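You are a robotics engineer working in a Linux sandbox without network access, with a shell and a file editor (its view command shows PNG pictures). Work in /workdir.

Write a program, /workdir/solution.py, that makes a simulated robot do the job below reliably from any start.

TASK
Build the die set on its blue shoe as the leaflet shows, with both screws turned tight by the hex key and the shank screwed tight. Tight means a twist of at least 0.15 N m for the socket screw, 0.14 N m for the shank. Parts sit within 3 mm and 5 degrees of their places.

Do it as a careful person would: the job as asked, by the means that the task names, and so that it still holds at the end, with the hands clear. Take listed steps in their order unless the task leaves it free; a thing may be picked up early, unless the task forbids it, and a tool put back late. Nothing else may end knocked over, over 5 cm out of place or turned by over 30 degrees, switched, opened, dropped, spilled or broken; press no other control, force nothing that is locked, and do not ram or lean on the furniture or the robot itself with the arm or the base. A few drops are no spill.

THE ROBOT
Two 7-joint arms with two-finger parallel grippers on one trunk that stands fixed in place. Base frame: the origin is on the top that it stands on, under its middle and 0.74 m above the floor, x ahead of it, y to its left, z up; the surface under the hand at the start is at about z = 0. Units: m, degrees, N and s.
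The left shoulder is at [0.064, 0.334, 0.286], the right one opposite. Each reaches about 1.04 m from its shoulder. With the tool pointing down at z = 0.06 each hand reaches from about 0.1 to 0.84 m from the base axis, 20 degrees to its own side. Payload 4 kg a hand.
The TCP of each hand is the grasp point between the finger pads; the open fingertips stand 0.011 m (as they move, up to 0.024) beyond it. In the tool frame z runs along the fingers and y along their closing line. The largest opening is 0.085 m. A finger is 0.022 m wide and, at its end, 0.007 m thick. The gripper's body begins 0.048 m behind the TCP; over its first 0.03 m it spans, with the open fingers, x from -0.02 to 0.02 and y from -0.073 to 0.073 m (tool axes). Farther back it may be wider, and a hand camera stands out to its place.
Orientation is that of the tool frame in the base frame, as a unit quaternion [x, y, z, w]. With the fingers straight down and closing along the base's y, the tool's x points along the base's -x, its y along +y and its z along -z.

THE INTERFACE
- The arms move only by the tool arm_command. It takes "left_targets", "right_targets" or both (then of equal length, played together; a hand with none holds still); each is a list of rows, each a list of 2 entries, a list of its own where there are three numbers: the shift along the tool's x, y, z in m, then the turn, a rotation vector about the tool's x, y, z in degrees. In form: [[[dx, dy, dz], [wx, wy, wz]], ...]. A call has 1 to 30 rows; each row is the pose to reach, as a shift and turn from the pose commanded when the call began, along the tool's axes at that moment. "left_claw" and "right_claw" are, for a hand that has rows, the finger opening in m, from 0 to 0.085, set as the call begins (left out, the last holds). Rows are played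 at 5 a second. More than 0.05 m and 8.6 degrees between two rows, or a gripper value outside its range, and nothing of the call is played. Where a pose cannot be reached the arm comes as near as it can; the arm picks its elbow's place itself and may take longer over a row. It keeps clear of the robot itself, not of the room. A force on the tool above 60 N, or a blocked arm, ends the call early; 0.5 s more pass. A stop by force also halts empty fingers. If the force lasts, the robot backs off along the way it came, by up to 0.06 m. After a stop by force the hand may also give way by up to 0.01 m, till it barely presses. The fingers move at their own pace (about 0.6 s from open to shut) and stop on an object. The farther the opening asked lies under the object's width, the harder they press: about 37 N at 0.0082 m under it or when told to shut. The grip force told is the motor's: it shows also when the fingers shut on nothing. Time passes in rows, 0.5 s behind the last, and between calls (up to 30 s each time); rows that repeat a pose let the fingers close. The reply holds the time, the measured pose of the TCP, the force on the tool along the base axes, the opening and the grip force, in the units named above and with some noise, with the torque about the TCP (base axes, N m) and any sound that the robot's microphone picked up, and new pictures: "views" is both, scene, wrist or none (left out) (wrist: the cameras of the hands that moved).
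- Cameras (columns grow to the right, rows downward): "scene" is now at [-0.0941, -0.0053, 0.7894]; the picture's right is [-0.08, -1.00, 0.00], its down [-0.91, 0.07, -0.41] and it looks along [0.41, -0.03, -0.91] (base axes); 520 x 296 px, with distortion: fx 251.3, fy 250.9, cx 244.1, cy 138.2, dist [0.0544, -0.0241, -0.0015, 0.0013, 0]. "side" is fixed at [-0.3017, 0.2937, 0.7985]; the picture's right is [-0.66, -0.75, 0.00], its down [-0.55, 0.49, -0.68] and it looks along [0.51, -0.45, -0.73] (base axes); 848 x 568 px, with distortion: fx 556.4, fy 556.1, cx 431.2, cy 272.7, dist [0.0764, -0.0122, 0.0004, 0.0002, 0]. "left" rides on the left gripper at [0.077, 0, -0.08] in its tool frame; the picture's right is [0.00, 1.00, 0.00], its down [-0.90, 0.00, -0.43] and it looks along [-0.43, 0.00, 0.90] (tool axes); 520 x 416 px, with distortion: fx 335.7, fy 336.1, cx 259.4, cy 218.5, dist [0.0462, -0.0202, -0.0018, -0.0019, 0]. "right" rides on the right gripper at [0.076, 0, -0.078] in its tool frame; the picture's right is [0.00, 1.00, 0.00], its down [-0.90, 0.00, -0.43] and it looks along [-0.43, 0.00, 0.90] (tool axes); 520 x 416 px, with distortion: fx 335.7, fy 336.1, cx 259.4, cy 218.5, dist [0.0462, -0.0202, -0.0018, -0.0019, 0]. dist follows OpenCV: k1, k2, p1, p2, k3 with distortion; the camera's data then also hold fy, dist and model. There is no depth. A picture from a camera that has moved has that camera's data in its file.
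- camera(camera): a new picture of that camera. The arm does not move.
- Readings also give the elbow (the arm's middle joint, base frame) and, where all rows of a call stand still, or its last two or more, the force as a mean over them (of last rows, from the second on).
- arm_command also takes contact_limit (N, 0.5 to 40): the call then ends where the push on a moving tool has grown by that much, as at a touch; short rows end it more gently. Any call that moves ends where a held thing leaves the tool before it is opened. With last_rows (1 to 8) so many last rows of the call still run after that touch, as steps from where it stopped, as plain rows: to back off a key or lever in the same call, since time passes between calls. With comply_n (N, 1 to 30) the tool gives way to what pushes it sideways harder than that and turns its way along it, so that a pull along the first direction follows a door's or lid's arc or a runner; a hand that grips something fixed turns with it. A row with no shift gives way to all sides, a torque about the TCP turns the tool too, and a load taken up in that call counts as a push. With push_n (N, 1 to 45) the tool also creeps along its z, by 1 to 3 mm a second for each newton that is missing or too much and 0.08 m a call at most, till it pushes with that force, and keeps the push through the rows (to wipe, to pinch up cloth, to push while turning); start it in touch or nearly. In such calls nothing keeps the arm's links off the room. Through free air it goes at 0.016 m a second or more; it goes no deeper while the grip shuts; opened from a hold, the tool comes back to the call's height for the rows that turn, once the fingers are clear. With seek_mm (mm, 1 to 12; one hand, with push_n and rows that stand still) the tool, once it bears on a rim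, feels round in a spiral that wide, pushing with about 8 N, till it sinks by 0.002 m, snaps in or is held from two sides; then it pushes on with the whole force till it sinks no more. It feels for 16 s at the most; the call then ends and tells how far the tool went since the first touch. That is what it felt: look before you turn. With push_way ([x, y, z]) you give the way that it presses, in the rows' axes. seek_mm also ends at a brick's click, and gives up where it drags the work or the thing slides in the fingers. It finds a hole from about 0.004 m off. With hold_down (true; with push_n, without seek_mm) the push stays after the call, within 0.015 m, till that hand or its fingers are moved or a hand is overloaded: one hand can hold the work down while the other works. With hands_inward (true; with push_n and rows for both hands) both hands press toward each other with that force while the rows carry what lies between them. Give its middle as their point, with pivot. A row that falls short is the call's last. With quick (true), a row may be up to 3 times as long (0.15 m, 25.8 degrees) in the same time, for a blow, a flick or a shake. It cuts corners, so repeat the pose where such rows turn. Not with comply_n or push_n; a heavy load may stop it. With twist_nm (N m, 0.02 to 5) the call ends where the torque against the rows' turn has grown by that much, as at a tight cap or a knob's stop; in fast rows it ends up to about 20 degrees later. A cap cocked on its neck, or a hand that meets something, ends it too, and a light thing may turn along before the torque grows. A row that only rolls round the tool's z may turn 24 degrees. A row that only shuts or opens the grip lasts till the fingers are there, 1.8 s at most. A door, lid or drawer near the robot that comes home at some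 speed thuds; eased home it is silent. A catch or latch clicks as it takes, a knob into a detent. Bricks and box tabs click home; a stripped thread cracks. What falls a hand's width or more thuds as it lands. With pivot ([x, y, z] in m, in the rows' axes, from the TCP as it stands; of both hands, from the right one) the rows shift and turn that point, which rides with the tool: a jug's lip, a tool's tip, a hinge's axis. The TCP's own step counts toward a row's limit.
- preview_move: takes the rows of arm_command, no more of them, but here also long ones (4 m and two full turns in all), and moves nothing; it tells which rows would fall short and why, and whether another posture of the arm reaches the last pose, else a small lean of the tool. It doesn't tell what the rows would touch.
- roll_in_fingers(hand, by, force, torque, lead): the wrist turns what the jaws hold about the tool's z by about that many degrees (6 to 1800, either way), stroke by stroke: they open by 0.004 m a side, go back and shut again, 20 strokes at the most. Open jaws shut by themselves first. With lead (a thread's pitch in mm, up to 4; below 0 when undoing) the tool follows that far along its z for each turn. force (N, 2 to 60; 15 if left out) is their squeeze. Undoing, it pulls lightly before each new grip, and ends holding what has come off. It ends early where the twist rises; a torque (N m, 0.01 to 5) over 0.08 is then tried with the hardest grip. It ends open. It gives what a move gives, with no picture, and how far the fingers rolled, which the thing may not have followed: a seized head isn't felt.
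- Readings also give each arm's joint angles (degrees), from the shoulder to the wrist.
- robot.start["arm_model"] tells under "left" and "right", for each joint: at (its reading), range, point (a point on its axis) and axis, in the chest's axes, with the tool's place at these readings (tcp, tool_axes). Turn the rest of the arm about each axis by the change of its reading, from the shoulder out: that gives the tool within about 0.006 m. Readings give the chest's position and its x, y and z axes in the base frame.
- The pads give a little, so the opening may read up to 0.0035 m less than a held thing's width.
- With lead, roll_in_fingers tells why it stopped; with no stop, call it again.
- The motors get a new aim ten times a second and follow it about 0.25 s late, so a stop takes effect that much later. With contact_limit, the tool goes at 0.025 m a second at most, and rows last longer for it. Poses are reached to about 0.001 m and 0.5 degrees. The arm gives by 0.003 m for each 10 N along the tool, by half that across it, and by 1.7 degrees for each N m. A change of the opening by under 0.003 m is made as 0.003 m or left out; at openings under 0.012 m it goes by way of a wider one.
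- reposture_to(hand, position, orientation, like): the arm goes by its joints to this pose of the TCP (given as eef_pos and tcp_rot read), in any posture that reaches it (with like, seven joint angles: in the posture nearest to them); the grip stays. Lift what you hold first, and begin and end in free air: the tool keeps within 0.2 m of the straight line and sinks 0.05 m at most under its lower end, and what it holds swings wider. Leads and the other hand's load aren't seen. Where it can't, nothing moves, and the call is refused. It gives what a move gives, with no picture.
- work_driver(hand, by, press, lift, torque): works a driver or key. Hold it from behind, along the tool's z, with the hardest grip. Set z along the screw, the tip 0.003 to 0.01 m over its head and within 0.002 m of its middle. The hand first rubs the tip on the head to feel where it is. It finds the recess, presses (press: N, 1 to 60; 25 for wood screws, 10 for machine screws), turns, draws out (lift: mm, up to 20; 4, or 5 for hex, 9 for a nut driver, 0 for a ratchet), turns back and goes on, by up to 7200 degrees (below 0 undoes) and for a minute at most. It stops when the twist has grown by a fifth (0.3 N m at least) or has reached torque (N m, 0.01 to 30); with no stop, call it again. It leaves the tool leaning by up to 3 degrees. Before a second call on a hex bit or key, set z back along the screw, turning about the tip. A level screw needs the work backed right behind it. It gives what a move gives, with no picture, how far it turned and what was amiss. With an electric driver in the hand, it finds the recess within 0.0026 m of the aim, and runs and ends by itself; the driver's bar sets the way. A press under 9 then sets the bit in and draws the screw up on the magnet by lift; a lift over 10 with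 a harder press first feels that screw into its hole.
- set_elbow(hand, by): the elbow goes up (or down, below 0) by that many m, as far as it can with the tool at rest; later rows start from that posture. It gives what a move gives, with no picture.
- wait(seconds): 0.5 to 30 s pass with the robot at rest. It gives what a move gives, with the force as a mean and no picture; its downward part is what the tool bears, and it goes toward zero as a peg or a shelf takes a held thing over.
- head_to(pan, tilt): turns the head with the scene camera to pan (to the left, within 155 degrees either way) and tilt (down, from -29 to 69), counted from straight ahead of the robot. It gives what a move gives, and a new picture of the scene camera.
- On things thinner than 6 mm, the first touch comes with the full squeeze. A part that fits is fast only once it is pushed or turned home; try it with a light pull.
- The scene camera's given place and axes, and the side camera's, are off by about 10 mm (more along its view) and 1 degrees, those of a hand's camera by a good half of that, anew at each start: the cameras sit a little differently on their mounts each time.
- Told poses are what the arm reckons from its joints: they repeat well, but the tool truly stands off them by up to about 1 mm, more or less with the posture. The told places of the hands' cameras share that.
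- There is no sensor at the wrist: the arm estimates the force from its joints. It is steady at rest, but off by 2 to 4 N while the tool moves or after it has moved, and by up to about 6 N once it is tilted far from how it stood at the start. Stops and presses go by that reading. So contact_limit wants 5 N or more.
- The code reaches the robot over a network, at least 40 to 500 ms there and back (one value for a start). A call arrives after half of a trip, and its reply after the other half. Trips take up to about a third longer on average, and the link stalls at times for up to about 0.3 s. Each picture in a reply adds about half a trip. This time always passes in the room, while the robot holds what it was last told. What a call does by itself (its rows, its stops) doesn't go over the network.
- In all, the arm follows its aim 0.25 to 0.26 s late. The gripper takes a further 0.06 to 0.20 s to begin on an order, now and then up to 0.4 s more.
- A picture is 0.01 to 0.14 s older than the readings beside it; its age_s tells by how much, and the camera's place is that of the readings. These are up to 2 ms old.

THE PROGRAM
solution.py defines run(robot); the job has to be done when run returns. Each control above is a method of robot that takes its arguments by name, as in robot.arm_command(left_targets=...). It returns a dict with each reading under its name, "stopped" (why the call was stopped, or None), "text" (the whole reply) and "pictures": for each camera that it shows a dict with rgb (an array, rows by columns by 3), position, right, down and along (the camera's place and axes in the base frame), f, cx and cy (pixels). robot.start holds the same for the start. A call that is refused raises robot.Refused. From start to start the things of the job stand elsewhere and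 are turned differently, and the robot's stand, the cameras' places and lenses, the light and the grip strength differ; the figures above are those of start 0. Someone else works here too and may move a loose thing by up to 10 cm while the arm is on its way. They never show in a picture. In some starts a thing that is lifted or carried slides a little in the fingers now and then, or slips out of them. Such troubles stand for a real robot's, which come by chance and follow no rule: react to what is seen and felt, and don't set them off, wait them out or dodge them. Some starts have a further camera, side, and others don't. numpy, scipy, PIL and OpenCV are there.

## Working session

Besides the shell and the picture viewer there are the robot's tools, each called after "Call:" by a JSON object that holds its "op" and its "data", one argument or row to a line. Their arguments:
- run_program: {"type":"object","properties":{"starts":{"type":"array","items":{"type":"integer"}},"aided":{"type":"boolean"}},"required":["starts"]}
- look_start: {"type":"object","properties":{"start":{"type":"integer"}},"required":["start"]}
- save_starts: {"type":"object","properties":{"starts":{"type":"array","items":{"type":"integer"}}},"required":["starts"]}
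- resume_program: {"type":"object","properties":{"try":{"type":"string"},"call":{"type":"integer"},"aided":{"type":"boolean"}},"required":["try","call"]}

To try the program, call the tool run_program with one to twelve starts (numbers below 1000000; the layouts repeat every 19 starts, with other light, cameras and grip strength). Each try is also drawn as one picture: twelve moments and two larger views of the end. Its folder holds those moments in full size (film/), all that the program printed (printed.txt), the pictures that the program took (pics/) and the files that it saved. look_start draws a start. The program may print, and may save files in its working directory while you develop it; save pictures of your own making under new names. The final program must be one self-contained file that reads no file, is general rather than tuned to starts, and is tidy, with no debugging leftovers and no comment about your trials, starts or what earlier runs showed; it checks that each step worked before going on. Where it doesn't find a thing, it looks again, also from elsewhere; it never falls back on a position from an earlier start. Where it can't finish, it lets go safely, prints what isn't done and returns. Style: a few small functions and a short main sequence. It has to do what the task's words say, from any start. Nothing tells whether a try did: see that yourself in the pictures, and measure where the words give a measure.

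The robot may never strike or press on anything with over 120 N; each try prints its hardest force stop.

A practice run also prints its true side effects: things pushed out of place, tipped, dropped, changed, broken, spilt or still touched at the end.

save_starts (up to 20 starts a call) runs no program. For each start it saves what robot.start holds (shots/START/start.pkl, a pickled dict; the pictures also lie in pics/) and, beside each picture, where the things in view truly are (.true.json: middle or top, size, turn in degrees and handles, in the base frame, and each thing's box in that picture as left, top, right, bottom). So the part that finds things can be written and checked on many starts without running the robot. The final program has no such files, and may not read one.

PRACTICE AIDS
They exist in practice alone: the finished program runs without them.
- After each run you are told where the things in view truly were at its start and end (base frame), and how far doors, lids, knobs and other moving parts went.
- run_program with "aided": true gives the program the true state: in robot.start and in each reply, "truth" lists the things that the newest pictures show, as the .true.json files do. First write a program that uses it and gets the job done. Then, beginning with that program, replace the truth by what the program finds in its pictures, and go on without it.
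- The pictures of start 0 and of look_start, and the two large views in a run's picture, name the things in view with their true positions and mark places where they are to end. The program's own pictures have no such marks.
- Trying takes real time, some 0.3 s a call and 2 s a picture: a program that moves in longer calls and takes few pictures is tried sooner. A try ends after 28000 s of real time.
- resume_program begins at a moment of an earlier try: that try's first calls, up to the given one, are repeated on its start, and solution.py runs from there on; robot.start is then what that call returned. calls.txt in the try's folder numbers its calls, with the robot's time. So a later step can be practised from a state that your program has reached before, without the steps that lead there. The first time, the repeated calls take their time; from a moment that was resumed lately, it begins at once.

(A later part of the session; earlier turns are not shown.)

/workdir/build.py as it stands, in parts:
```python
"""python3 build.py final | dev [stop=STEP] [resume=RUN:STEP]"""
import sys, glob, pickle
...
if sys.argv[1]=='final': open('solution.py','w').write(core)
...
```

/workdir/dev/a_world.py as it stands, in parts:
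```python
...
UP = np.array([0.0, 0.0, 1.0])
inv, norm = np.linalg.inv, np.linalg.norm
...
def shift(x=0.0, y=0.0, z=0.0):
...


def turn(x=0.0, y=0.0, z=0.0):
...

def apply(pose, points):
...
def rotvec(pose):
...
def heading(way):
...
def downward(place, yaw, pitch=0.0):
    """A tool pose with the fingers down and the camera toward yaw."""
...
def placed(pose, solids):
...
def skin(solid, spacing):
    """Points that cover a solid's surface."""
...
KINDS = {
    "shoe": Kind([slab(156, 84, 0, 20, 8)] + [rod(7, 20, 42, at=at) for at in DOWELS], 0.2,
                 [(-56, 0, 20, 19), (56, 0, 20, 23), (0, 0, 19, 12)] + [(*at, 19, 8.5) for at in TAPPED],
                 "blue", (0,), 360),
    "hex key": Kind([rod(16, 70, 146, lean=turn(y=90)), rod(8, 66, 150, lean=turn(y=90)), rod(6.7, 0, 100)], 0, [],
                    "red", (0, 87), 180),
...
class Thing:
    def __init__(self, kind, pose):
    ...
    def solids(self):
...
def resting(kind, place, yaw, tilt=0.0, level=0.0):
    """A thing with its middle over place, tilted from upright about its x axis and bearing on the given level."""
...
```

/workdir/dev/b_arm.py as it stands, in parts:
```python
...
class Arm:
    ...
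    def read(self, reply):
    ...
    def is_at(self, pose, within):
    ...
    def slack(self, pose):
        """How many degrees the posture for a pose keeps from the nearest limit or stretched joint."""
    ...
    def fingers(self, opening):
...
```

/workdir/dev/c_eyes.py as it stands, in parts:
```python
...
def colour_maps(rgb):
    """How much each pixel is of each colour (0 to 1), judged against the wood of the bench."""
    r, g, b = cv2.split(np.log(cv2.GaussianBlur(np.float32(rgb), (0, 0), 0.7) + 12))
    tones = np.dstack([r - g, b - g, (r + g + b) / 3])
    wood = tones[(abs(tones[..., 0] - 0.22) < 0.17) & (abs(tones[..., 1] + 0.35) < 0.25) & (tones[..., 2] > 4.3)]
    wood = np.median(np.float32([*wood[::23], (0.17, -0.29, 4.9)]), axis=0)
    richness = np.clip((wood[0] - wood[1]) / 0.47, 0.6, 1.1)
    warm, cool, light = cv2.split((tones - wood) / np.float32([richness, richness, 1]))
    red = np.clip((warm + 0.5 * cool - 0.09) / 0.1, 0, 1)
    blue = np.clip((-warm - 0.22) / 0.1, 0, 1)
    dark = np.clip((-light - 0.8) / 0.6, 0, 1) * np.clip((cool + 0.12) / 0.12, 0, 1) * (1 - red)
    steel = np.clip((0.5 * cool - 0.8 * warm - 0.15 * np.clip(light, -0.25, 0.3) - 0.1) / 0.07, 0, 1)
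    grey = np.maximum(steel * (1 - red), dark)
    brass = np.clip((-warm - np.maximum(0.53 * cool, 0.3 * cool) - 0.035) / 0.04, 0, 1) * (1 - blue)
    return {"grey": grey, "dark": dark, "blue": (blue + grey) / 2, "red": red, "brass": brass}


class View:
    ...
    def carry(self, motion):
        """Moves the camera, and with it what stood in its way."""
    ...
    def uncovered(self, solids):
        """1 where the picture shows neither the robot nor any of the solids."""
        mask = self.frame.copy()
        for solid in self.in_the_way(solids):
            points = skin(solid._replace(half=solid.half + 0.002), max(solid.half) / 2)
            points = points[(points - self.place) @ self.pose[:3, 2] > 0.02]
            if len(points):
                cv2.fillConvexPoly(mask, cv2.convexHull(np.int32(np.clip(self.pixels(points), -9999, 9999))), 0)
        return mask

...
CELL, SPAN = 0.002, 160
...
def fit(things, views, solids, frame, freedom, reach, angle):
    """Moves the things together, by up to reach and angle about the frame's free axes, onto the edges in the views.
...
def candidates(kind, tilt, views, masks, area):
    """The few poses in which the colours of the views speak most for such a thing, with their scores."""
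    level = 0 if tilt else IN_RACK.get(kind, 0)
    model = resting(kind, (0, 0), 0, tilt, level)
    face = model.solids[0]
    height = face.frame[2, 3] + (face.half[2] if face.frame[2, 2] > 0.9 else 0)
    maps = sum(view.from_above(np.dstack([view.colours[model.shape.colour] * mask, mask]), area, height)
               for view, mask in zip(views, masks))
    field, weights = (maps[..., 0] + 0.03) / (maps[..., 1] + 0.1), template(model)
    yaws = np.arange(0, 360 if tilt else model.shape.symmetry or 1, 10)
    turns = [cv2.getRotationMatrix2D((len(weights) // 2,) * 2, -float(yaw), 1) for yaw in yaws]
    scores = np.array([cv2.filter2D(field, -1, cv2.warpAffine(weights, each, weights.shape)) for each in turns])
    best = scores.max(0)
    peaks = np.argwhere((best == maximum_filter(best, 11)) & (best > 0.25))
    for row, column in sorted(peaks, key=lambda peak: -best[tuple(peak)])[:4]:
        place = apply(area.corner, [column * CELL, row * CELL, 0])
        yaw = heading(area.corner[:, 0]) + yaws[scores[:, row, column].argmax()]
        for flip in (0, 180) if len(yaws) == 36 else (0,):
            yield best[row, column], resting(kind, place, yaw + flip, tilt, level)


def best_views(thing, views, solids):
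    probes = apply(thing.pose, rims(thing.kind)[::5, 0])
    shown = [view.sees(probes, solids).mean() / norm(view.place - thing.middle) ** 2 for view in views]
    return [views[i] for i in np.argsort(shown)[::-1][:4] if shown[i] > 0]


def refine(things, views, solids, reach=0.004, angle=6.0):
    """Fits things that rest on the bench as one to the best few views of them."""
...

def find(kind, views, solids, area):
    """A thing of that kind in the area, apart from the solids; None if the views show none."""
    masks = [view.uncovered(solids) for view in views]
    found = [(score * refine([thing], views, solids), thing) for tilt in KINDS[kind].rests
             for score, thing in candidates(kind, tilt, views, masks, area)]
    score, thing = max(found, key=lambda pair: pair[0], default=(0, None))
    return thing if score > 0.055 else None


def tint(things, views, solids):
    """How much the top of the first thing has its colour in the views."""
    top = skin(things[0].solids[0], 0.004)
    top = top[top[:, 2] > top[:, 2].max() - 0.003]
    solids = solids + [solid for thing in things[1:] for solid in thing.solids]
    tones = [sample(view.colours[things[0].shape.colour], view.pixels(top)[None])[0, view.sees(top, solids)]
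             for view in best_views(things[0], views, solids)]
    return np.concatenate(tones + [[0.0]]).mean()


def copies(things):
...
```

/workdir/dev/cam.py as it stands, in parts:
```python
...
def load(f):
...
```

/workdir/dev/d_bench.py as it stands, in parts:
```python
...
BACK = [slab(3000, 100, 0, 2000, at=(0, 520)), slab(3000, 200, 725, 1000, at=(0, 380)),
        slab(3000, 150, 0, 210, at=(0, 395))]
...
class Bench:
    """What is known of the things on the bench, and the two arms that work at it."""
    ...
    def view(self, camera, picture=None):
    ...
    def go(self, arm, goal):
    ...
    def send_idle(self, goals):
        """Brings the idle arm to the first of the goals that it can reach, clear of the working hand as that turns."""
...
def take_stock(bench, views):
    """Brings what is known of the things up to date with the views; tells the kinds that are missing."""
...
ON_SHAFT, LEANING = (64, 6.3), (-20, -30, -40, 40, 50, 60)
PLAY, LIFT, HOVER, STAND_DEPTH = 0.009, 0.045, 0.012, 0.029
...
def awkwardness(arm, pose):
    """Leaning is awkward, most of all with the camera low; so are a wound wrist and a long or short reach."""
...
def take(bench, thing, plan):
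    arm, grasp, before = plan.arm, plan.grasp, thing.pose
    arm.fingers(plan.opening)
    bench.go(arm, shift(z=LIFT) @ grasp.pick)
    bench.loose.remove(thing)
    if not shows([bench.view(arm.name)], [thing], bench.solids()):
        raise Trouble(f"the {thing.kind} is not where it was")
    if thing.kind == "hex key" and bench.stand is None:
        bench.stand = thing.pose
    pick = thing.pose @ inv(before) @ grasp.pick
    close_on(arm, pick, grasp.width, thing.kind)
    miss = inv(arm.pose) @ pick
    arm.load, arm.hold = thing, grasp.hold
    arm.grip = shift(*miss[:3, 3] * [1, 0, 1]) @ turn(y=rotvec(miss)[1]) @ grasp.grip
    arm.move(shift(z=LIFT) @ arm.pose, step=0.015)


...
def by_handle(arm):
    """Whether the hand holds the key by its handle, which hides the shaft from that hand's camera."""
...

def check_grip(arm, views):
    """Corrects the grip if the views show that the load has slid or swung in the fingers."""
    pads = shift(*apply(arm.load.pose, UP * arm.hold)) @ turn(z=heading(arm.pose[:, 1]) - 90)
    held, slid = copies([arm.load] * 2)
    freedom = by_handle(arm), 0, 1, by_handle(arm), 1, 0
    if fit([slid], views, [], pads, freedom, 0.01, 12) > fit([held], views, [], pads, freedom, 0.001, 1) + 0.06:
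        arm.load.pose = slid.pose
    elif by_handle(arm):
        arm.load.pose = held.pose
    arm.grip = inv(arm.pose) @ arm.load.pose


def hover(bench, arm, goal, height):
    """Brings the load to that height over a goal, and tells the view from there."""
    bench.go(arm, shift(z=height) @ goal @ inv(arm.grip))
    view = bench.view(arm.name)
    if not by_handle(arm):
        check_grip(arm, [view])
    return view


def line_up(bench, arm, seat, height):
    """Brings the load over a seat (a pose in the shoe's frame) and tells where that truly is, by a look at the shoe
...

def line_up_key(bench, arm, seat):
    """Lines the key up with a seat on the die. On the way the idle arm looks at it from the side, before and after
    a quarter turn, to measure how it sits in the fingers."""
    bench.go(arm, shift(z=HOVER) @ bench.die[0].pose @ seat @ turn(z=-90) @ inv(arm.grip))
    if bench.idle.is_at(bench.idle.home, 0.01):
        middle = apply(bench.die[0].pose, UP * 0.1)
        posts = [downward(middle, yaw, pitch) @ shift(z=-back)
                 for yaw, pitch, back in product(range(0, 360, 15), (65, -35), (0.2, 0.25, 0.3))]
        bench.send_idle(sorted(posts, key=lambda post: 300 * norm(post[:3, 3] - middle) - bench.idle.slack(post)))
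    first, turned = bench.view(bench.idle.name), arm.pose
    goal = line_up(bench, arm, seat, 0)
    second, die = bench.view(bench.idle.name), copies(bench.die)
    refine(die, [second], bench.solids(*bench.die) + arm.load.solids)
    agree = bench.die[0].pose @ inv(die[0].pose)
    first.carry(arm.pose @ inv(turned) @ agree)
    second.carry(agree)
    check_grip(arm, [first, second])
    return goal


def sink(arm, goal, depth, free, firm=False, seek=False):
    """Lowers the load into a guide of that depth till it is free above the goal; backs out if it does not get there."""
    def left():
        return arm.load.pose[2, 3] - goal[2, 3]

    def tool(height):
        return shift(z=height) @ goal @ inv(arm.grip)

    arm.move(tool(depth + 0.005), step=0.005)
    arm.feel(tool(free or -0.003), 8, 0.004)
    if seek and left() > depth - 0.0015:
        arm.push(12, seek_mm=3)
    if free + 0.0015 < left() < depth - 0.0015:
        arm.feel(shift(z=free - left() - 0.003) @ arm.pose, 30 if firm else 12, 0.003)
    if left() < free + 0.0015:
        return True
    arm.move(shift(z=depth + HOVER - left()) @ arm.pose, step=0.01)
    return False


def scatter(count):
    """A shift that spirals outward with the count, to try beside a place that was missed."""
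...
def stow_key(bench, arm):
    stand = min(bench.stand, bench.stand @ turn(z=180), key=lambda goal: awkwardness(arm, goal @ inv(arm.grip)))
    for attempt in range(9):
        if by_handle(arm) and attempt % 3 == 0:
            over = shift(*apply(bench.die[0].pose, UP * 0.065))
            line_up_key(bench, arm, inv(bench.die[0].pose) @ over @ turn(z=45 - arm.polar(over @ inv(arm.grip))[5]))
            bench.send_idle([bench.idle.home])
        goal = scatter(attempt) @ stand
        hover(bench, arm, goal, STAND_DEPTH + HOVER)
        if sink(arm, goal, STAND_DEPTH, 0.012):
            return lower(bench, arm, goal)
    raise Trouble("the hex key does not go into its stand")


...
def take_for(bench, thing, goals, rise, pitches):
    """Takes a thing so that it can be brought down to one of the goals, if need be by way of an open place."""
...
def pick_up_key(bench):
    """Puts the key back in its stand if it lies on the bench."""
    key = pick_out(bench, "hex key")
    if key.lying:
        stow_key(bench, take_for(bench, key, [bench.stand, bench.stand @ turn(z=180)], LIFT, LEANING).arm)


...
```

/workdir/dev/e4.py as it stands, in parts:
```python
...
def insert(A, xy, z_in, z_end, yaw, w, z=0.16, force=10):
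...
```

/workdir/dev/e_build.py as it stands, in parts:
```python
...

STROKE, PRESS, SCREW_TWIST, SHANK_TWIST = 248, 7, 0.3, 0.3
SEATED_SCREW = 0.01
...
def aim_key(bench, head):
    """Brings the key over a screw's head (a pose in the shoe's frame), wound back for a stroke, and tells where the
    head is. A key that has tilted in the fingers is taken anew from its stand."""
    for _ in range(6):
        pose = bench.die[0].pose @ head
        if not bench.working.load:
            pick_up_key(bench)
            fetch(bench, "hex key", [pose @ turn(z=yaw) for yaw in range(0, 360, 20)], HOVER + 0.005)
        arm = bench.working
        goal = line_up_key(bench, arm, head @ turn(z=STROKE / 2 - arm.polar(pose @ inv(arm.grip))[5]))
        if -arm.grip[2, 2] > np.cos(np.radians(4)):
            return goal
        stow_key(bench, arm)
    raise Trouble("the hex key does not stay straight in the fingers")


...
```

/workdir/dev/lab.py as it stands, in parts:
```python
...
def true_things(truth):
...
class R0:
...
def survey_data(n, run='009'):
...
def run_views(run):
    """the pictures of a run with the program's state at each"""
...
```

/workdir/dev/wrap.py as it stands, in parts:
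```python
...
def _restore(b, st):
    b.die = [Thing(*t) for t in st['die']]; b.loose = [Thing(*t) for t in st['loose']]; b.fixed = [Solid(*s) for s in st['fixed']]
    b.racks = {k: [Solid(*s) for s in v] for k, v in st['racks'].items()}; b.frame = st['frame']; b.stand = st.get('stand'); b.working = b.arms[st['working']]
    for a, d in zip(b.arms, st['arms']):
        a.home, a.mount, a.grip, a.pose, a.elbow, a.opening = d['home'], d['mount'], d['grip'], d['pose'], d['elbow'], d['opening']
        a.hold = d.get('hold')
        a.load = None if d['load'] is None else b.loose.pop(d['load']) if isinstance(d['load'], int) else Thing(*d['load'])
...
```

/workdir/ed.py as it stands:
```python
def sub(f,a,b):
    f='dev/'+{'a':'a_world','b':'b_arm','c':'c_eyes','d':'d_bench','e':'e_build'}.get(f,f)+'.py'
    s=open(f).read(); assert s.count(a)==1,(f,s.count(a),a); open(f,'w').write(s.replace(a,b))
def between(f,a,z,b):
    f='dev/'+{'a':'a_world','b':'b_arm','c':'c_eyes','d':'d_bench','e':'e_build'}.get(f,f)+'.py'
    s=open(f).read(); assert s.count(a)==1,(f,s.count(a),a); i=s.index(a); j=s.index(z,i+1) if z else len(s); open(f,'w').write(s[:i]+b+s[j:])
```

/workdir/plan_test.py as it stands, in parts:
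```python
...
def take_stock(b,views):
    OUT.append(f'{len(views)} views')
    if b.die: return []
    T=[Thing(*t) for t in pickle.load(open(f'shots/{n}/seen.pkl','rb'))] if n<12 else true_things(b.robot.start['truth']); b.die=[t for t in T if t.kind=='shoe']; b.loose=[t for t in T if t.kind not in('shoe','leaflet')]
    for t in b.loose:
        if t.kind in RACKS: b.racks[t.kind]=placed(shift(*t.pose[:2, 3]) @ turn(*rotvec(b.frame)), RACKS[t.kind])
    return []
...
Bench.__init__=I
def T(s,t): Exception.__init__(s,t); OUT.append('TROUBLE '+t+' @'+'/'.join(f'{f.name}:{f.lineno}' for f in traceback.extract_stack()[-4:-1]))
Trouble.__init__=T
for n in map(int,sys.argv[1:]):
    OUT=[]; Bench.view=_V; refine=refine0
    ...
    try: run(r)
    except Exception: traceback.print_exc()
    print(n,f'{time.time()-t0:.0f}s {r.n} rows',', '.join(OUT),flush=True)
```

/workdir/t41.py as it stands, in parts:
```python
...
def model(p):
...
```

```bash
cd /workdir && kill -- -$(cat /tmp/bash_jobs.1000/5e83b9993624/pid) 2>/dev/null; pkill -f plan_test.py; python3 - <<'E'
s=open('plan_test.py').read()
s=s.replace("T=[Thing(*t) for t in pickle.load(open(f'shots/{n}/seen.pkl','rb'))] if n<12","T=[Thing(k,p@turn(z=90*(abs(p[2,0])>0.5))) for k,p in pickle.load(open(f'shots/{n}/seen.pkl','rb'))] if n<12")
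s=s.replace("'TROUBLE '+t+' @'","'TROUBLE '+str(t)+' @'").replace("def T(s,t): Exception.__init__(s,t);","def T(s,t):\n    if sum('TROUBLE' in o for o in OUT)>1: raise KeyError\n    Exception.__init__(s,t);").replace("except Exception: traceback.print_exc()","except KeyError: pass\n    except Exception: traceback.print_exc()")
open('plan_test.py','w').write(s)
from ed import *
sub('wrap',"b.loose = [Thing(*t) for t in st['loose']]","b.loose = [Thing(k, p @ turn(z=90 * (abs(p[2, 0]) > 0.5))) for k, p in st['loose']]")
E
(timeout 500 python3 plan_test.py 0 2 3 4 5 6 7 8 > pa.txt 2>&1 & timeout 500 python3 plan_test.py 9 10 11 1 > pb.txt 2>&1; wait); cut -c1-520 pa.txt pb.txt
```

```text
0 26s 2206 rows 24 views, die blo l15>15, bush r0>0, strippe r-15>-15b5, screw r-40>46, screw l0>0b35, screw l-30>56, hex key r0>0, POST l pitch 65 d 0.20 slack 22, home, thin pi l0>-0, thick p l0>-0, spring l0>0, spring l0>-0, top pla l0>0, punch l0>-0, shank l0>-0, shank r-40>66, shank r0>-0
2 27s 2003 rows 24 views, die blo r0>-0b5, bush l0>-0, strippe l15>15, screw l0>-0b10, screw l-30>56, screw l-20>66 r6.4, hex key l0>0, POST r pitch 65 d 0.25 slack 17, home, thin pi l0>0, thick p l0>0, spring l0>-0, spring l0>0, top pla r0>0, punch r0>-0, shank r0>-0, shank l-30>76, shank l0>0
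3 27s 2039 rows 24 views, die blo l0>0b5, bush l0>-0, strippe r0>0, screw l-20>66, screw l0>0b5, screw l-30>56, hex key r0>-0, POST l pitch 65 d 0.20 slack 18, home, thin pi r0>0, thick p r0>0, spring r0>-0, spring r0>0, top pla r0>0, punch r0>0, shank r0>0, shank r-30>76, shank r0>0
4 46s 2163 rows 24 views, die blo r0>-0, bush r0>-0, strippe r0>-0, screw r-40>46 r2.4, screw l0>0b30 r3.2, screw l-30>56, hex key l0>-0, POST r pitch 65 d 0.25 slack 17, home, thin pi l0>-0, thick p l0>-0, spring r0>0, spring r-15>-15, top pla r0>0, punch l0>0, punch l-40>46, shank l0>0, shank r-40>66, shank r0>-0
5 30s 1879 rows 24 views, die blo r15>15, bush r0>0, strippe r30>30, screw r-30>56, screw r0>0b30 r3.1, screw r-30>56, hex key r0>0, POST l pitch 65 d 0.20 slack 16, home, thin pi r0>-0, thick p r0>0, spring r0>0, spring r0>-0, top pla l0>-0, punch l0>-0, shank l-30>76, shank l0>-0
6 31s 2088 rows 24 views, die blo r0>0, bush r0>0, strippe r0>-0, screw l0>-0b15, screw r-30>56, screw l-30>56 r5.9, hex key l0>0, POST r pitch 65 d 0.25 slack 17, home, thin pi l0>-0, thick p l0>-0, spring l0>-0, spring l0>0, top pla l0>-0, punch l0>-0, shank r0>-0, shank l-30>61, shank l0>-0
7 27s 1951 rows 24 views, die blo r0>-0, bush r0>-0, strippe l0>0, screw l0>-0b5, screw l-30>56, screw l-30>56 r1.0, hex key r0>0, POST l pitch 65 d 0.20 slack 20, home, thin pi r0>0, thick p r0>0, spring r0>0, spring r0>0, top pla r0>-0, punch r0>0, shank r0>-0b5, shank r-30>76, shank r0>0
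8 22s 1966 rows 24 views, die blo r0>-0, bush r0>0, strippe l15>15b5, screw l-20>66, screw l0>-0b5, screw l-30>56, hex key l0>0, POST r pitch 65 d 0.25 slack 23, home, thin pi l0>-0, thick p l0>-0, spring r0>-0, spring r0>-0, top pla r0>0, punch r0>-0, shank r-30>76, shank l0>0
9 22s 1972 rows 24 views, die blo r0>0, bush r0>0, strippe r0>0, screw r-30>56, screw r-10>-10b5, screw r-20>66, hex key r0>0, POST l pitch 65 d 0.20 slack 18, home, thin pi l0>-0, thick p l0>-0, spring l0>0, spring r0>-0, top pla r0>-0, punch r0>0, shank r0>-0, shank r-30>76, shank r0>-0
10 28s 2068 rows 24 views, die blo r0>-0, bush l0>0, strippe r0>0, screw l-30>56, screw l10>10b15, screw l-30>56, hex key l0>0, POST r pitch 65 d 0.25 slack 20, home, thin pi l0>-0, thick p l0>-0, spring l0>0, spring l0>0, top pla l0>0, punch l0>-0, shank l0>-0, shank l-30>76, shank l0>-0
11 23s 1981 rows 24 views, die blo r0>-0, bush r0>-0, strippe r0>-0, screw l0>0b5, screw l-30>56, screw l-30>56, hex key l0>0, POST r pitch 65 d 0.25 slack 23, home, thin pi l0>-0, thick p l0>-0, spring r40>40, spring r0>-0, top pla l0>0, punch l0>0, shank l-30>76, shank l0>-0
1 196s 1570 rows 20 views, die blo l0>0, bush l0>0, strippe l15>15, screw l0>0b25 r3.3, screw l-30>56, screw l40>40b25, screw l-30>56, hex key l0>0, POST r pitch -35 d 0.30 slack 21, home, TROUBLE the left arm has no clear way @stow_key:398/hover:315/go:52, 14 views, TROUBLE the hex key was not found @tighten_screws:105/pick_up_key:453/pick_out:447, 14 views
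```

```bash
cd /workdir && python3 - <<'E'
from ed import *
sub('d','''    if thing.kind == "hex key" and bench.stand is None:
        bench.stand = thing.pose
''','''    if thing.kind == "hex key" and thing.upright:
        bench.stand = shift(*(thing.pose if bench.stand is None else bench.stand)[:3, 3]) @ turn(*rotvec(thing.pose))
''')
sub('d','''    stand = min(bench.stand, bench.stand @ turn(z=180), key=lambda goal: awkwardness(arm, goal @ inv(arm.grip)))
''','')
sub('d','goal = scatter(attempt) @ stand','goal = bench.stand @ scatter(attempt)')
sub('d','''        stow_key(bench, take_for(bench, key, [bench.stand, bench.stand @ turn(z=180)], LIFT, LEANING).arm)
''','''        plan = take_for(bench, key, [bench.stand, bench.stand @ turn(z=180)], LIFT, LEANING)
        bench.stand = plan.goal
        stow_key(bench, plan.arm)
''')
sub('wrap',"b.stand = st.get('stand');","b.stand = st.get('stand') if 'hold' in st['arms'][0] else None;")
E
(timeout 570 python3 plan_test.py 1 > pb.txt 2>&1 &) ; python3 build.py dev "resume=017_start33:tightening the screws" "stop=thin pillar"
```

```text
call 326
```

Call:
{"op": "resume_program", "data": {
  "try": "017_start33",
  "call": 326,
  "aided": true
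}}

```text
start 33: the program ran to its end; ended at 1671 s after 615 calls; force stops 0; side effects: none; picture: runs/020_start33/film.png
truly, at the start (base frame, m): thin pillar middle [0.245, -0.209, 0.056], turned -90.0 degrees; thick pillar middle [0.245, -0.249, 0.056], turned -90.0 degrees; die block middle [0.143, -0.147, 0.008], turned 53.0 degrees; die bush middle [0.18, -0.079, 0.008], turned -118.0 degrees; stripper plate middle [0.39, 0.22, 0.006], turned -19.0 degrees; die spring middle [0.317, 0.064, 0.025], turned 165.0 degrees; die spring middle [0.387, 0.044, 0.025], turned -42.0 degrees; top plate middle [0.203, 0.094, 0.01], turned 176.0 degrees; punch middle [0.369, -0.052, 0.028], turned -79.0 degrees; socket screw middle [0.167, -0.408, 0.005], turned 172.0 degrees; socket screw middle [0.305, -0.214, 0.005], turned 11.0 degrees; shank middle [0.393, -0.152, 0.016], turned -165.0 degrees; paste tin middle [0.641, -0.522, 0.023], turned -93.0 degrees; carton middle [0.641, -0.415, 0.025], turned -89.0 degrees; hex key middle [0.36, -0.321, 0.063], turned -90.0 degrees; leaflet middle [0.595, -0.063, 0.133], turned -91.0 degrees
truly, at the end (base frame, m): thin pillar middle [0.245, -0.209, 0.056], turned -90.0 degrees; thick pillar middle [0.245, -0.249, 0.056], turned -90.0 degrees; die block middle [0.275, -0.05, 0.028], turned 90.0 degrees; die bush middle [0.275, -0.05, 0.028], turned -120.0 degrees; stripper plate middle [0.275, -0.05, 0.042], turned -90.0 degrees; die spring middle [0.317, 0.064, 0.025], turned 165.0 degrees; die spring middle [0.387, 0.044, 0.025], turned -42.0 degrees; top plate middle [0.203, 0.094, 0.01], turned 176.0 degrees; punch middle [0.369, -0.052, 0.028], turned -79.0 degrees; socket screw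 middle [0.289, -0.071, 0.033], turned 22.0 degrees; socket screw middle [0.261, -0.029, 0.033], turned 10.0 degrees; shank middle [0.393, -0.152, 0.016], turned -165.0 degrees; hex key middle [0.36, -0.321, 0.063], turned -93.0 degrees; die shoe middle [0.275, -0.05, 0.021], turned -90.0 degrees; carton middle [0.641, -0.415, 0.025], turned -89.0 degrees; leaflet middle [0.596, -0.063, 0.133], turned -91.0 degrees
```

```bash
cd /workdir; cut -c1-600 pb.txt; cat > klog.py <<'E'
import sys,re
for run in sys.argv[1:]:
    on=False; out=[]
    for l in open(f'runs/{run}/log.txt'):
        if '== tightening' in l: on=True
        elif '==' in l and on: break
        if not on: continue
        if ' grip ' in l and 'tip' in l:
            e=re.findall(r'err \[(.*?)\] tilt (\d+)',l); f=re.search(r'fits \[(.*?)\]',l)[1].split(); t=re.search(r'tip \[(.*?)\] lean ([\d.]+)',l)
            out.append(f"\n  f{float(f[0]):.0f}/{float(f[1]):.0f} tip {','.join(t[1].split())} l{t[2]}"+(f" e {','.join(e[-1][0].split())} t{e[-1][1]}" if e else ''))
        m=re.search(r'push_n=\d+ z=.*load \[(.*?)\]',l)
        if m: out.append(f" on {m[1].split()[2]}")
        m=re.search(r'twist_n.*T=([-\d.]+) w=([\d.]+) load \[(.*?)\]',l)
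        if m: out.append(f" -> {m[3].split()[2]} T{m[1]} w{m[2]}"+(' STOP' if 'torque grew' in l else ''))
        m=re.search(r'contact=(\d+).*load \[(.*?)\]',l)
        if m: out.append(f" feel{m[1]} {m[2].split()[2]}")
        if 'TROUBLE' in l or 'idle at' in l or 'choose' in l: out.append(' | '+l.strip()[:90])
    print(run,''.join(out))
E
python3 klog.py 020_start33
```

```text
1 161s 2045 rows 20 views, die blo l0>0, bush l0>0, strippe l15>15, screw l0>0b25 r3.3, screw l-30>56, screw l40>40b25, screw l-30>56, hex key l0>0, POST r pitch -35 d 0.30 slack 21, home, thin pi l0>-0, thick p l0>0, spring r0>-0, spring l0>0, top pla l0>0, punch l0>-0, shank l0>0, shank l-30>76, shank l0>0
020_start33  | [331 501s]  choose hex key 0.2s right w 16 bother 0 pitch 0 spin 88 -> pitch 0 spin -9 | [344 526s]   idle at left [  -5.8  543.6  184.   -50.3   41.1 -129.5] slack 19
  f31/31 tip 1.9,2.,112.4 l1.3 e -1.4,-2.3,-0.5 t4 on 63.2 -> 63.2 T0.03 w16.3
  f32/24 tip -0.2,7.4,111.4 l3.9 e -0.3,0.4,0.1 t3 on 63.6 -> 58.3 T-0.03 w16.3
  f33/33 tip 0.,7.8,111.4 l4.1 e -0.4,0.2,0.3 t0
  f33/33 tip -0.6,8.9,111.3 l4.8 e 0.2,0.7,-0.3 t0 | [384 606s]   idle at left [ 69.9 380.1 320.2   0.    0.    0. ] slack 12 feel8 17.4 feel7 5.2 | [394 619s]  choose hex key 0.1s right w 16 bother 0 pitch 0 spin 88 -> pitch 0 spin -8 | [407 640s]   idle at left [  -5.5  544.8  184.1  -50.5   41.5 -129.6] slack 18
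  f34/34 tip -0.6,0.1,112.1 l0.2 e 0.6,0.,0.3 t0 on 59.6 -> 57.4 T0.03 w16.3
  f33/34 tip -0.1,-0.3,112. l0.3 e -0.2,-0.4,0.1 t1 on 57.3 -> 56.6 T-0.02 w16.3
  f33/33 tip -0.1,-0.3,112.4 l0.3 e 0.2,0.2,-0.7 t0 on 58.7 -> 55.6 T0.05 w16.3
  f33/33 tip -0.1,-0.6,112.2 l0.4 e 0.4,0.2,0.2 t0 on 59.5 -> 54.8 T-0.01 w16.3
  f33/34 tip -0.4,-0.3,112.1 l0.2 e 0.4,-0.4,-0.2 t0 on 58.8 -> 54.2 T0.03 w16.3
  f33/33 tip -0.4,-0.6,112.3 l0.4 e 0.3,-0.4,-0.3 t0 on 58. -> 53. T0.06 w16.3
  f34/34 tip -0.3,-0.8,112.1 l0.5 e 0.1,0.1,0.2 t1 on 58.7 -> 52.5 T-0.03 w16.3
  f35/25 tip -0.3,-8.5,111.2 l4.5 e 1.4,0.,0.1 t4
  f34/34 tip -0.1,-8.9,110.9 l4.7 e 0.4,0.3,-0.1 t1 | [505 852s]   idle at left [ 69.9 378.8 320.4   0.   -0.2  -0.1] slack 12 feel8 17.2 feel7 4.8 | [515 866s]  choose hex key 0.1s right w 16 bother 0 pitch 0 spin 88 -> pitch -0 spin -8 | [528 888s]   idle at left [  -5.7  544.5  184.7  -50.1   41.  -129.6] slack 18
  f35/25 tip 0.7,-6.9,111.4 l3.6 e 0.,0.2,0. t4 on 57.1 -> 51.5 T0.05 w16.3
  f33/33 tip 0.5,-7.3,110.9 l3.9 e 0.8,0.,0. t0 on 58.5 -> 51.7 T-0.05 w16.3 STOP
  f33/33 tip 0.3,-7.7,111.1 l4.1 e 0.8,0.5,0. t0
  f34/34 tip 0.3,-7.8,111.5 l4.1 e 0.,0.5,-0.3 t0 | [564 962s]   idle at left [ 70.1 381.  319.8  -0.2   0.1  -0.1] slack 12 feel8 32.7 feel8 32.2 feel12 32. feel8 32.3 feel12 32.1 | [588 998s]   idle at left [  -5.7  543.9  184.3  -50.2   41.2 -129.6] slack 18
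  f35/11 tip -0.,-28.5,111.5 l15.1 e 0.7,0.4,0.1 t11 | [596 1013s]   idle at left [ 69.8 380.2 319.4   0.3  -0.    0.5] slack 12 feel8 17. feel7 5. | [605 1026s]  choose hex key 0.1s right w 16 bother 0 pitch 0 spin 87 -> pitch -0 spin -8 | [617 1047s]   idle at left [  -5.6  545.   185.6  -50.4   41.2 -129.2] slack 18
  f32/33 tip 0.8,1.9,112.3 l1.1 e -0.8,-1.1,0. t2 on 59.5 -> 55.9 T-0.03 w16.3
  f33/32 tip -0.2,4.3,112.1 l2.3 e -0.1,0.2,0.2 t2 on 56.1 -> 51.7 T0.02 w16.3 STOP
  f34/34 tip -0.4,5.,111.8 l2.7 e 0.6,-0.1,-0.4 t1 on 63.8 -> 58.2 T-0.05 w16.3
  f34/34 tip -0.6,4.7,112. l2.5 e -0.5,-0.2,-0.2 t0 on 59.8 -> 57.1 T-0.11 w16.3
  f34/20 tip -0.6,13.7,110.7 l7.3 e -0.4,0.1,-0.6 t5
  f34/34 tip -1.3,14.6,110.3 l7.8 e 0.5,0.,-0.2 t0 | [677 1174s]   idle at left [ 69.7 380.1 320.7   0.2  -0.1   0.2] slack 12 feel8 16.3 feel7 5.2 | [686 1186s]  choose hex key 0.1s right w 16 bother 0 pitch 0 spin 87 -> pitch -0 spin 4 | [698 1208s]   idle at left [  -5.8  545.1  184.6  -50.2   41.3 -129.5] slack 18
  f34/34 tip 0.1,-0.1,112. l0.1 e 1.2,0.4,-0.2 t0 on 58.9 -> 56.6 T0.04 w16.3
  f31/27 tip 0.4,-0.,111.9 l0.1 e 0.4,4.5,-1.6 t5 on 60. -> 47. T0.06 w16.3
  f35/22 tip -0.6,-11.4,109.9 l6.1 e 0.1,0.4,-0.1 t6
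  f34/32 tip -0.7,-13.6,110. l7.2 e 0.6,0.4,0.3 t2 | [737 1289s]   idle at left [ 70.  379.1 319.9  -0.1  -0.1   0. ] slack 12 feel8 17.5 feel7 5. | [746 1301s]  choose hex key 0.1s right w 16 bother 0 pitch 0 spin 86 -> pitch 0 spin 4 | [759 1324s]   idle at left [  -5.6  545.   184.9  -50.3   41.5 -129.6] slack 18
  f34/34 tip 0.7,0.,111.2 l0.2 e -0.6,0.2,-0.3 t0 on 60.4 -> 55.8 T0.06 w16.3
  f34/34 tip 0.3,0.5,110.9 l0.3 e 0.6,-0.3,-0. t0 on 58.6 -> 55.3 T-0.02 w16.3
  f34/34 tip 0.7,0.1,110.9 l0.3 e -0.3,-0.4,0.6 t0 on 57.2 -> 54.5 T-0.05 w16.3
  f34/34 tip 0.7,0.1,110.5 l0.3 e -0.2,0.1,0.3 t0 on 58.5 -> 54. T0.06 w16.3
  f34/34 tip 0.6,-0.3,111. l0.3 e -0.1,-0.,-0.1 t0 on 58.1 -> 56.7 T-0.09 w16.3
  f34/34 tip 0.6,-0.3,111.1 l0.6 e 0.3,0.4,0.8 t0 on 57. -> 51.9 T0.01 w16.3
  f35/25 tip 0.8,-7.6,110.1 l4.1 e -0.3,-0.,0.9 t4
  f35/35 tip -0.,-6.9,110.4 l3.7 e 0.8,0.3,0. t0 | [845 1509s]   idle at left [ 69.7 379.5 320.3   0.3  -0.1   0.4] slack 12 feel8 17.3 feel7 5.4 | [855 1522s]  choose hex key 0.1s right w 16 bother 0 pitch 0 spin 86 -> pitch -0 spin 4 | [867 1543s]   idle at left [  -5.6  544.1  184.9  -50.2   41.  -129.3] slack 18
  f34/22 tip -0.3,9.,110.5 l4.8 e 0.3,0.7,0.1 t4
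  f33/32 tip 0.,9.5,110.6 l5.1 e 0.9,-0.2,0.3 t0 | [882 1572s]   idle at left [ 69.8 378.  319.7   0.1  -0.2   0.2] slack 12 feel8 17. feel7 5.3 | [891 1584s]  choose hex key 0.1s right w 16 bother 0 pitch 0 spin 86 -> pitch -0 spin 4 | [903 1606s]   idle at left [  -5.7  545.1  185.4  -50.3   41.4 -129.3] slack 18
  f35/34 tip 2.7,-0.1,111.5 l1.1 e 0.8,0.4,0.4 t2 on 56.5 -> 51.4 T0.00 w16.3 STOP
  f34/34 tip 3.5,-0.9,111.6 l1.6 e 0.2,-0.3,-0. t0 on 58.4 -> 52.8 T-0.05 w16.8 STOP
  f33/34 tip 3.,-0.5,111.4 l1.5 e 0.9,0.7,0.4 t0 | [932 1658s]   idle at left [ 70.  379.9 321.4   0.    0.    0.1] slack 12 feel8 17. feel7 5.4
```

```bash
cd /workdir && python3 - <<'E'
from ed import *
between('d','def check_grip(','def hover(','''def check_grip(arm, views):
    """Corrects the grip if the views show that the load has slid or swung in the fingers."""
    pads = shift(*apply(arm.load.pose, UP * arm.hold)) @ turn(z=heading(arm.pose[:, 1]) - 90)
    held, slid = copies([arm.load] * 2)
    freedom, doubt = ((1, 0, 1, 1, 1, 0), 0.02) if by_handle(arm) else ((0, 0, 1, 0, 1, 0), 0.06)
    if fit([slid], views, [], pads, freedom, 0.01, 12) > fit([held], views, [], pads, freedom, 0.001, 1) + doubt:
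        arm.load.pose = slid.pose
    elif by_handle(arm):
        arm.load.pose = held.pose
    arm.grip = inv(arm.pose) @ arm.load.pose


''')
between('d','def line_up_key(','def sink(','''def post_idle_arm(bench):
    """Brings the idle arm from its home to where its camera sees the die from the side."""
    idle, middle = bench.idle, apply(bench.die[0].pose, UP * 0.1)
    if idle.is_at(idle.home, 0.01):
        posts = [downward(middle, yaw, pitch) @ shift(z=-back)
                 for yaw, pitch, back in product(range(0, 360, 15), (65, -35), (0.2, 0.25, 0.3))]
        bench.send_idle(sorted(posts, key=lambda post: 300 * norm(post[:3, 3] - middle) - idle.slack(post)))


def line_up_key(bench, arm, seat):
    """Lines the key up with a seat on the die. On the way the idle arm looks at it from the side, before and after
    a quarter turn, to measure how it sits in the fingers; and so again as long as it is found to have slid."""
    for _ in range(6):
        bench.go(arm, shift(z=HOVER) @ bench.die[0].pose @ seat @ turn(z=-90) @ inv(arm.grip))
        post_idle_arm(bench)
        first, turned, tip = bench.view(bench.idle.name), arm.pose, arm.grip[:3, 3]
        goal = line_up(bench, arm, seat, 0)
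        second, die = bench.view(bench.idle.name), copies(bench.die)
        refine(die, [second], bench.solids(*bench.die) + arm.load.solids)
        agree = bench.die[0].pose @ inv(die[0].pose)
        first.carry(arm.pose @ inv(turned) @ agree)
        second.carry(agree)
        check_grip(arm, [first, second])
        if norm(arm.grip[:3, 3] - tip) < 0.0017:
            break
    return goal


''')
sub('d','if by_handle(arm) and attempt % 3 == 0:','if by_handle(arm):')
sub('d','goal = bench.stand @ scatter(attempt)','goal = bench.stand @ scatter(attempt - 1)')
sub('e','np.cos(np.radians(4))','np.cos(np.radians(6))')
sub('e','248, 7, 0.3, 0.3','248, 7, 0.33, 0.3')
E
python3 t42.py
```

```text
017_start31 22 [([0.303, 0.267, 0.006], 0, 148.0)]
  0 0.29 0.1 [0.312 0.261 0.006] 0.0
017_start34 16 [([0.483, 0.174, 0.01], 90, -158.0)]
  0 0.6 0.12 [0.483 0.174 0.008] 0.0
  0 0.41 0.12 [ 0.575 -0.199  0.008] 0.0
  0 0.38 0.11 [ 0.573 -0.166  0.008] 0.0
  0 0.36 0.13 [ 0.577 -0.227  0.008] 0.0
  90 0.63 0.11 [0.483 0.174 0.01 ] -147.25714285714287
  90 0.63 0.11 [0.483 0.174 0.01 ] 32.39999999999999
  90 0.45 0.27 [ 0.574 -0.188  0.01 ] -176.4
  90 0.45 0.15 [ 0.573 -0.188  0.01 ] -1.4227416564041354e-14
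  90 0.44 0.26 [ 0.576 -0.229  0.01 ] -177.50204081632654
  90 0.44 0.2 [ 0.575 -0.229  0.01 ] 2.3999999999999866
  90 0.44 0.29 [ 0.572 -0.164  0.01 ] -176.4
  90 0.44 0.25 [ 0.572 -0.164  0.01 ] 3.6979591836734556
```

View /workdir/v/a.png

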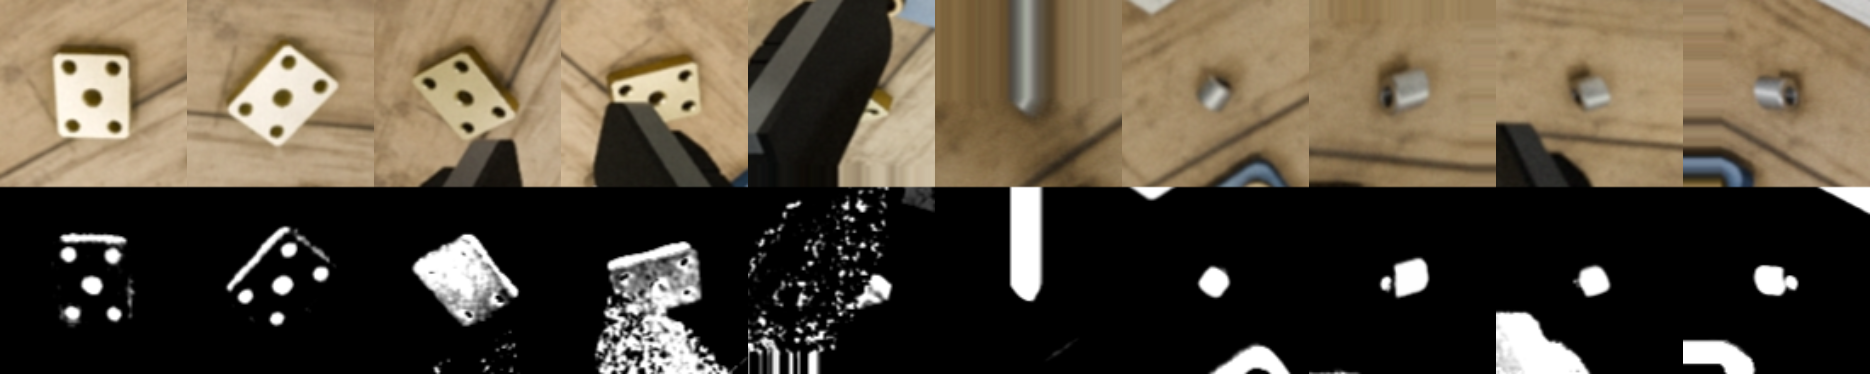

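```bash
cd /workdir && python3 - <<'E'
from ed import *
sub('c','''    brass = np.clip((-warm - np.maximum(0.53 * cool, 0.3 * cool) - 0.035) / 0.04, 0, 1) * (1 - blue)
''','''    glare = np.clip((light - 0.3) / 0.1, 0, 1) * (1 - red)
    brass = np.maximum(np.clip((-warm - np.maximum(0.53 * cool, 0.3 * cool) - 0.035) / 0.04, 0, 1), glare) * (1 - blue)
''')
sub('c','points = skin(solid._replace(half=solid.half + 0.002), max(solid.half) / 2)','points = skin(solid._replace(half=solid.half + 0.002), max(solid.half) / (2 if max(solid.half) < 0.1 else 12))')
between('c','    for row, column in sorted(peaks','def best_views','''    for row, column in sorted(peaks, key=lambda peak: -best[tuple(peak)])[:4]:
        place, there = apply(area.corner, [column * CELL, row * CELL, 0]), scores[:, row, column]
        for step in range(0, len(yaws), 3):
            index = (there.argmax() + step) % len(yaws)
            if step == 18 or there[index] > 0.85 * there.max():
                yield there.max(), resting(kind, place, heading(area.corner[:, 0]) + yaws[index], tilt, level)


''')
sub('c','yaws = np.arange(0, 360 if tilt else model.shape.symmetry or 1, 10)','yaws = np.arange(0, 360 if model.lying else model.shape.symmetry or 1, 10)')
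between('c','def find(kind','def tint(','''def find(kind, views, solids, area):
    """A thing of that kind in the area, apart from the solids; None if the views show none."""
    masks = [view.uncovered(solids) for view in views]
    guesses = [guess for tilt in KINDS[kind].rests for guess in candidates(kind, tilt, views, masks, area)]
    found, most = None, 0.055
    for score, thing in sorted(guesses, key=lambda guess: -guess[0]):
        if score * 0.45 > most:
            score *= refine([thing], views, solids, 0.004, 12 if thing.lying else 6)
            found, most = (thing, score) if score > most else (found, most)
    return found


''')
E
python3 t42.py; cat > t47.py <<'E'
"""finder on all recorded first surveys"""
import sys; sys.path.insert(0,'dev')
from lab import *
_find=find
def find2(kind,views,solids,area):
    t=_find(kind,views,solids,area); return t
for run in sys.argv[1:]:
    t0=time.time()
    if run.startswith('009'):
        n=int(run.split('start')[1]); views,T,truth,start,m=survey_data(n); V=views['left']+views['right']
        b=Bench(R0(start)); sh=[t for t in T if t.kind=='shoe'][0]; b.frame=sh.pose@turn(z=0 if sh.pose[0,1]>0 else 180)
        lf=[t for t in truth if t['name']=='leaflet'][0]; L=Thing('leaflet',shift(*lf['centre'][:2])@turn(z=lf['yaw'])@shift(0,-0.03)); refine([L],V,[],0.03,4)
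        b.fixed+=placed(b.frame,BACK)+[s._replace(half=s.half+[0.04,0,0]) for s in L.solids]
    else:
        A=run_views(run); k=[i for i,v in enumerate(A) if v.caller=='take'][0]; V=[v for v in A[:k] if v.cam!='scene'][:24]
        b=A[k].bench; b.die=[]; b.loose=[]; b.racks={}; truth=[t for v in V for t in v.truth]+A[0].truth; T=true_things(truth)
    t0=time.time(); miss=take_stock(b,V); out=[]
    for t in b.die+b.loose:
        c=[u for u in T if u.kind==t.kind]
        if not c: continue
        u=min(c,key=lambda u:norm(u.middle[:2]-t.middle[:2])); e=norm(u.middle[:2]-t.middle[:2]); a=np.degrees(np.arccos(np.clip(u.pose[:,2]@t.pose[:,2],-1,1)))
        if e>0.004 or a>25: out.append(f'{t.kind} {e*1000:.0f}mm {a:.0f}deg')
    print(run,f'{time.time()-t0:.0f}s missing',miss,out,flush=True)
E
(timeout 560 python3 t47.py 017_start{31,32,33,34,35,36,37,38,39,40,42,43} > pa.txt 2>&1 & timeout 560 python3 t47.py 009_start{19,20,21,22,23,24,25,26,27,28,29,30} > pb.txt 2>&1; wait); cat pa.txt pb.txt | cut -c1-250
```

```text
017_start31 22 [([0.303, 0.267, 0.006], 0, 148.0)]
  0 0.62 0.33 [0.303 0.267 0.006] 0.0
017_start34 16 [([0.483, 0.174, 0.01], 90, -158.0)]
  0 0.6 0.12 [0.483 0.174 0.008] 0.0
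  0 0.41 0.12 [ 0.575 -0.199  0.008] 0.0
  0 0.38 0.11 [ 0.573 -0.166  0.008] 0.0
  0 0.36 0.13 [ 0.577 -0.227  0.008] 0.0
  90 0.63 0.11 [0.483 0.174 0.01 ] -147.25714285714287
  90 0.63 0.1 [0.485 0.175 0.01 ] -118.80000000000001
  90 0.63 0.14 [0.484 0.174 0.01 ] -86.30204081632655
  90 0.63 0.17 [0.483 0.174 0.01 ] -58.80000000000002
  90 0.63 0.11 [0.485 0.174 0.01 ] -30.00000000000001
  90 0.63 0.11 [0.483 0.173 0.01 ] 2.3999999999999866
  90 0.63 0.11 [0.483 0.174 0.01 ] 32.39999999999999
  90 0.63 0.1 [0.485 0.175 0.01 ] 62.399999999999984
  90 0.63 0.15 [0.482 0.174 0.01 ] 95.14285714285714
  90 0.63 0.18 [0.483 0.174 0.01 ] 119.99999999999997
  90 0.63 0.13 [0.485 0.174 0.01 ] 148.45714285714288
  90 0.63 0.1 [0.484 0.174 0.01 ] -178.8
  90 0.45 0.27 [ 0.574 -0.188  0.01 ] -176.4
  90 0.45 0.1 [ 0.575 -0.188  0.01 ] -87.60000000000001
  90 0.45 0.15 [ 0.573 -0.188  0.01 ] -1.4227416564041354e-14
  90 0.45 0.12 [ 0.575 -0.187  0.01 ] 94.8
  90 0.44 0.26 [ 0.576 -0.229  0.01 ] -177.50204081632654
  90 0.44 0.2 [ 0.575 -0.229  0.01 ] 2.3999999999999866
  90 0.44 0.29 [ 0.572 -0.164  0.01 ] -176.4
  90 0.44 0.12 [ 0.574 -0.166  0.01 ] -88.80000000000001
  90 0.44 0.13 [ 0.575 -0.166  0.01 ] -58.702040816326544
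  90 0.44 0.25 [ 0.572 -0.164  0.01 ] 3.6979591836734556
  90 0.44 0.11 [ 0.574 -0.165  0.01 ] 90.09795918367347
  90 0.44 0.1 [ 0.573 -0.164  0.01 ] 119.99999999999997
017_start31 33s missing [] ['shank 1mm 148deg', 'screw 1mm 75deg', 'screw 1mm 88deg']
017_start32 36s missing [] ['shank 1mm 148deg', 'screw 0mm 75deg', 'screw 2mm 75deg']
017_start33 37s missing [] ['shank 0mm 148deg', 'screw 0mm 76deg', 'screw 1mm 74deg']
017_start34 44s missing [] ['shank 0mm 148deg', 'screw 1mm 75deg', 'screw 2mm 75deg']
017_start35 33s missing [] ['shank 2mm 148deg', 'screw 0mm 74deg']
017_start36 33s missing [] ['shank 0mm 148deg', 'screw 0mm 76deg']
017_start37 38s missing [] ['shank 1mm 148deg', 'screw 1mm 76deg']
017_start38 43s missing [] ['shank 0mm 148deg', 'screw 1mm 75deg', 'screw 1mm 75deg']
017_start39 41s missing [] ['shank 0mm 148deg', 'screw 2mm 71deg', 'screw 0mm 74deg']
017_start40 42s missing [] ['shank 1mm 148deg', 'screw 0mm 75deg']
017_start42 39s missing [] ['shank 0mm 148deg', 'screw 1mm 74deg', 'screw 1mm 74deg', 'punch 695mm 86deg']
017_start43 38s missing [] ['shank 1mm 148deg', 'screw 1mm 74deg', 'screw 0mm 76deg']
009_start19 36s missing [] ['shank 1mm 148deg', 'screw 1mm 75deg', 'screw 1mm 76deg']
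009_start20 38s missing [] ['shank 1mm 148deg', 'screw 1mm 75deg', 'screw 1mm 75deg']
009_start21 34s missing [] ['shank 2mm 148deg', 'screw 1mm 75deg']
009_start22 28s missing [] ['shank 1mm 148deg', 'screw 0mm 74deg', 'screw 1mm 75deg']
009_start23 31s missing [] ['shank 2mm 148deg', 'screw 1mm 73deg', 'screw 0mm 74deg', 'punch 2mm 85deg']
009_start24 31s missing [] ['shank 0mm 148deg', 'screw 1mm 74deg', 'screw 1mm 74deg']
009_start25 36s missing [] ['shank 2mm 176deg', 'screw 1mm 75deg']
009_start26 40s missing [] ['shank 1mm 148deg', 'screw 2mm 74deg']
009_start27 38s missing [] ['shank 0mm 148deg', 'screw 1mm 75deg']
009_start28 40s missing [] ['shank 0mm 148deg', 'screw 1mm 75deg', 'screw 1mm 94deg']
009_start29 38s missing [] ['shank 1mm 148deg', 'screw 1mm 75deg', 'screw 2mm 74deg']
009_start30 44s missing [] ['shank 0mm 148deg']
```

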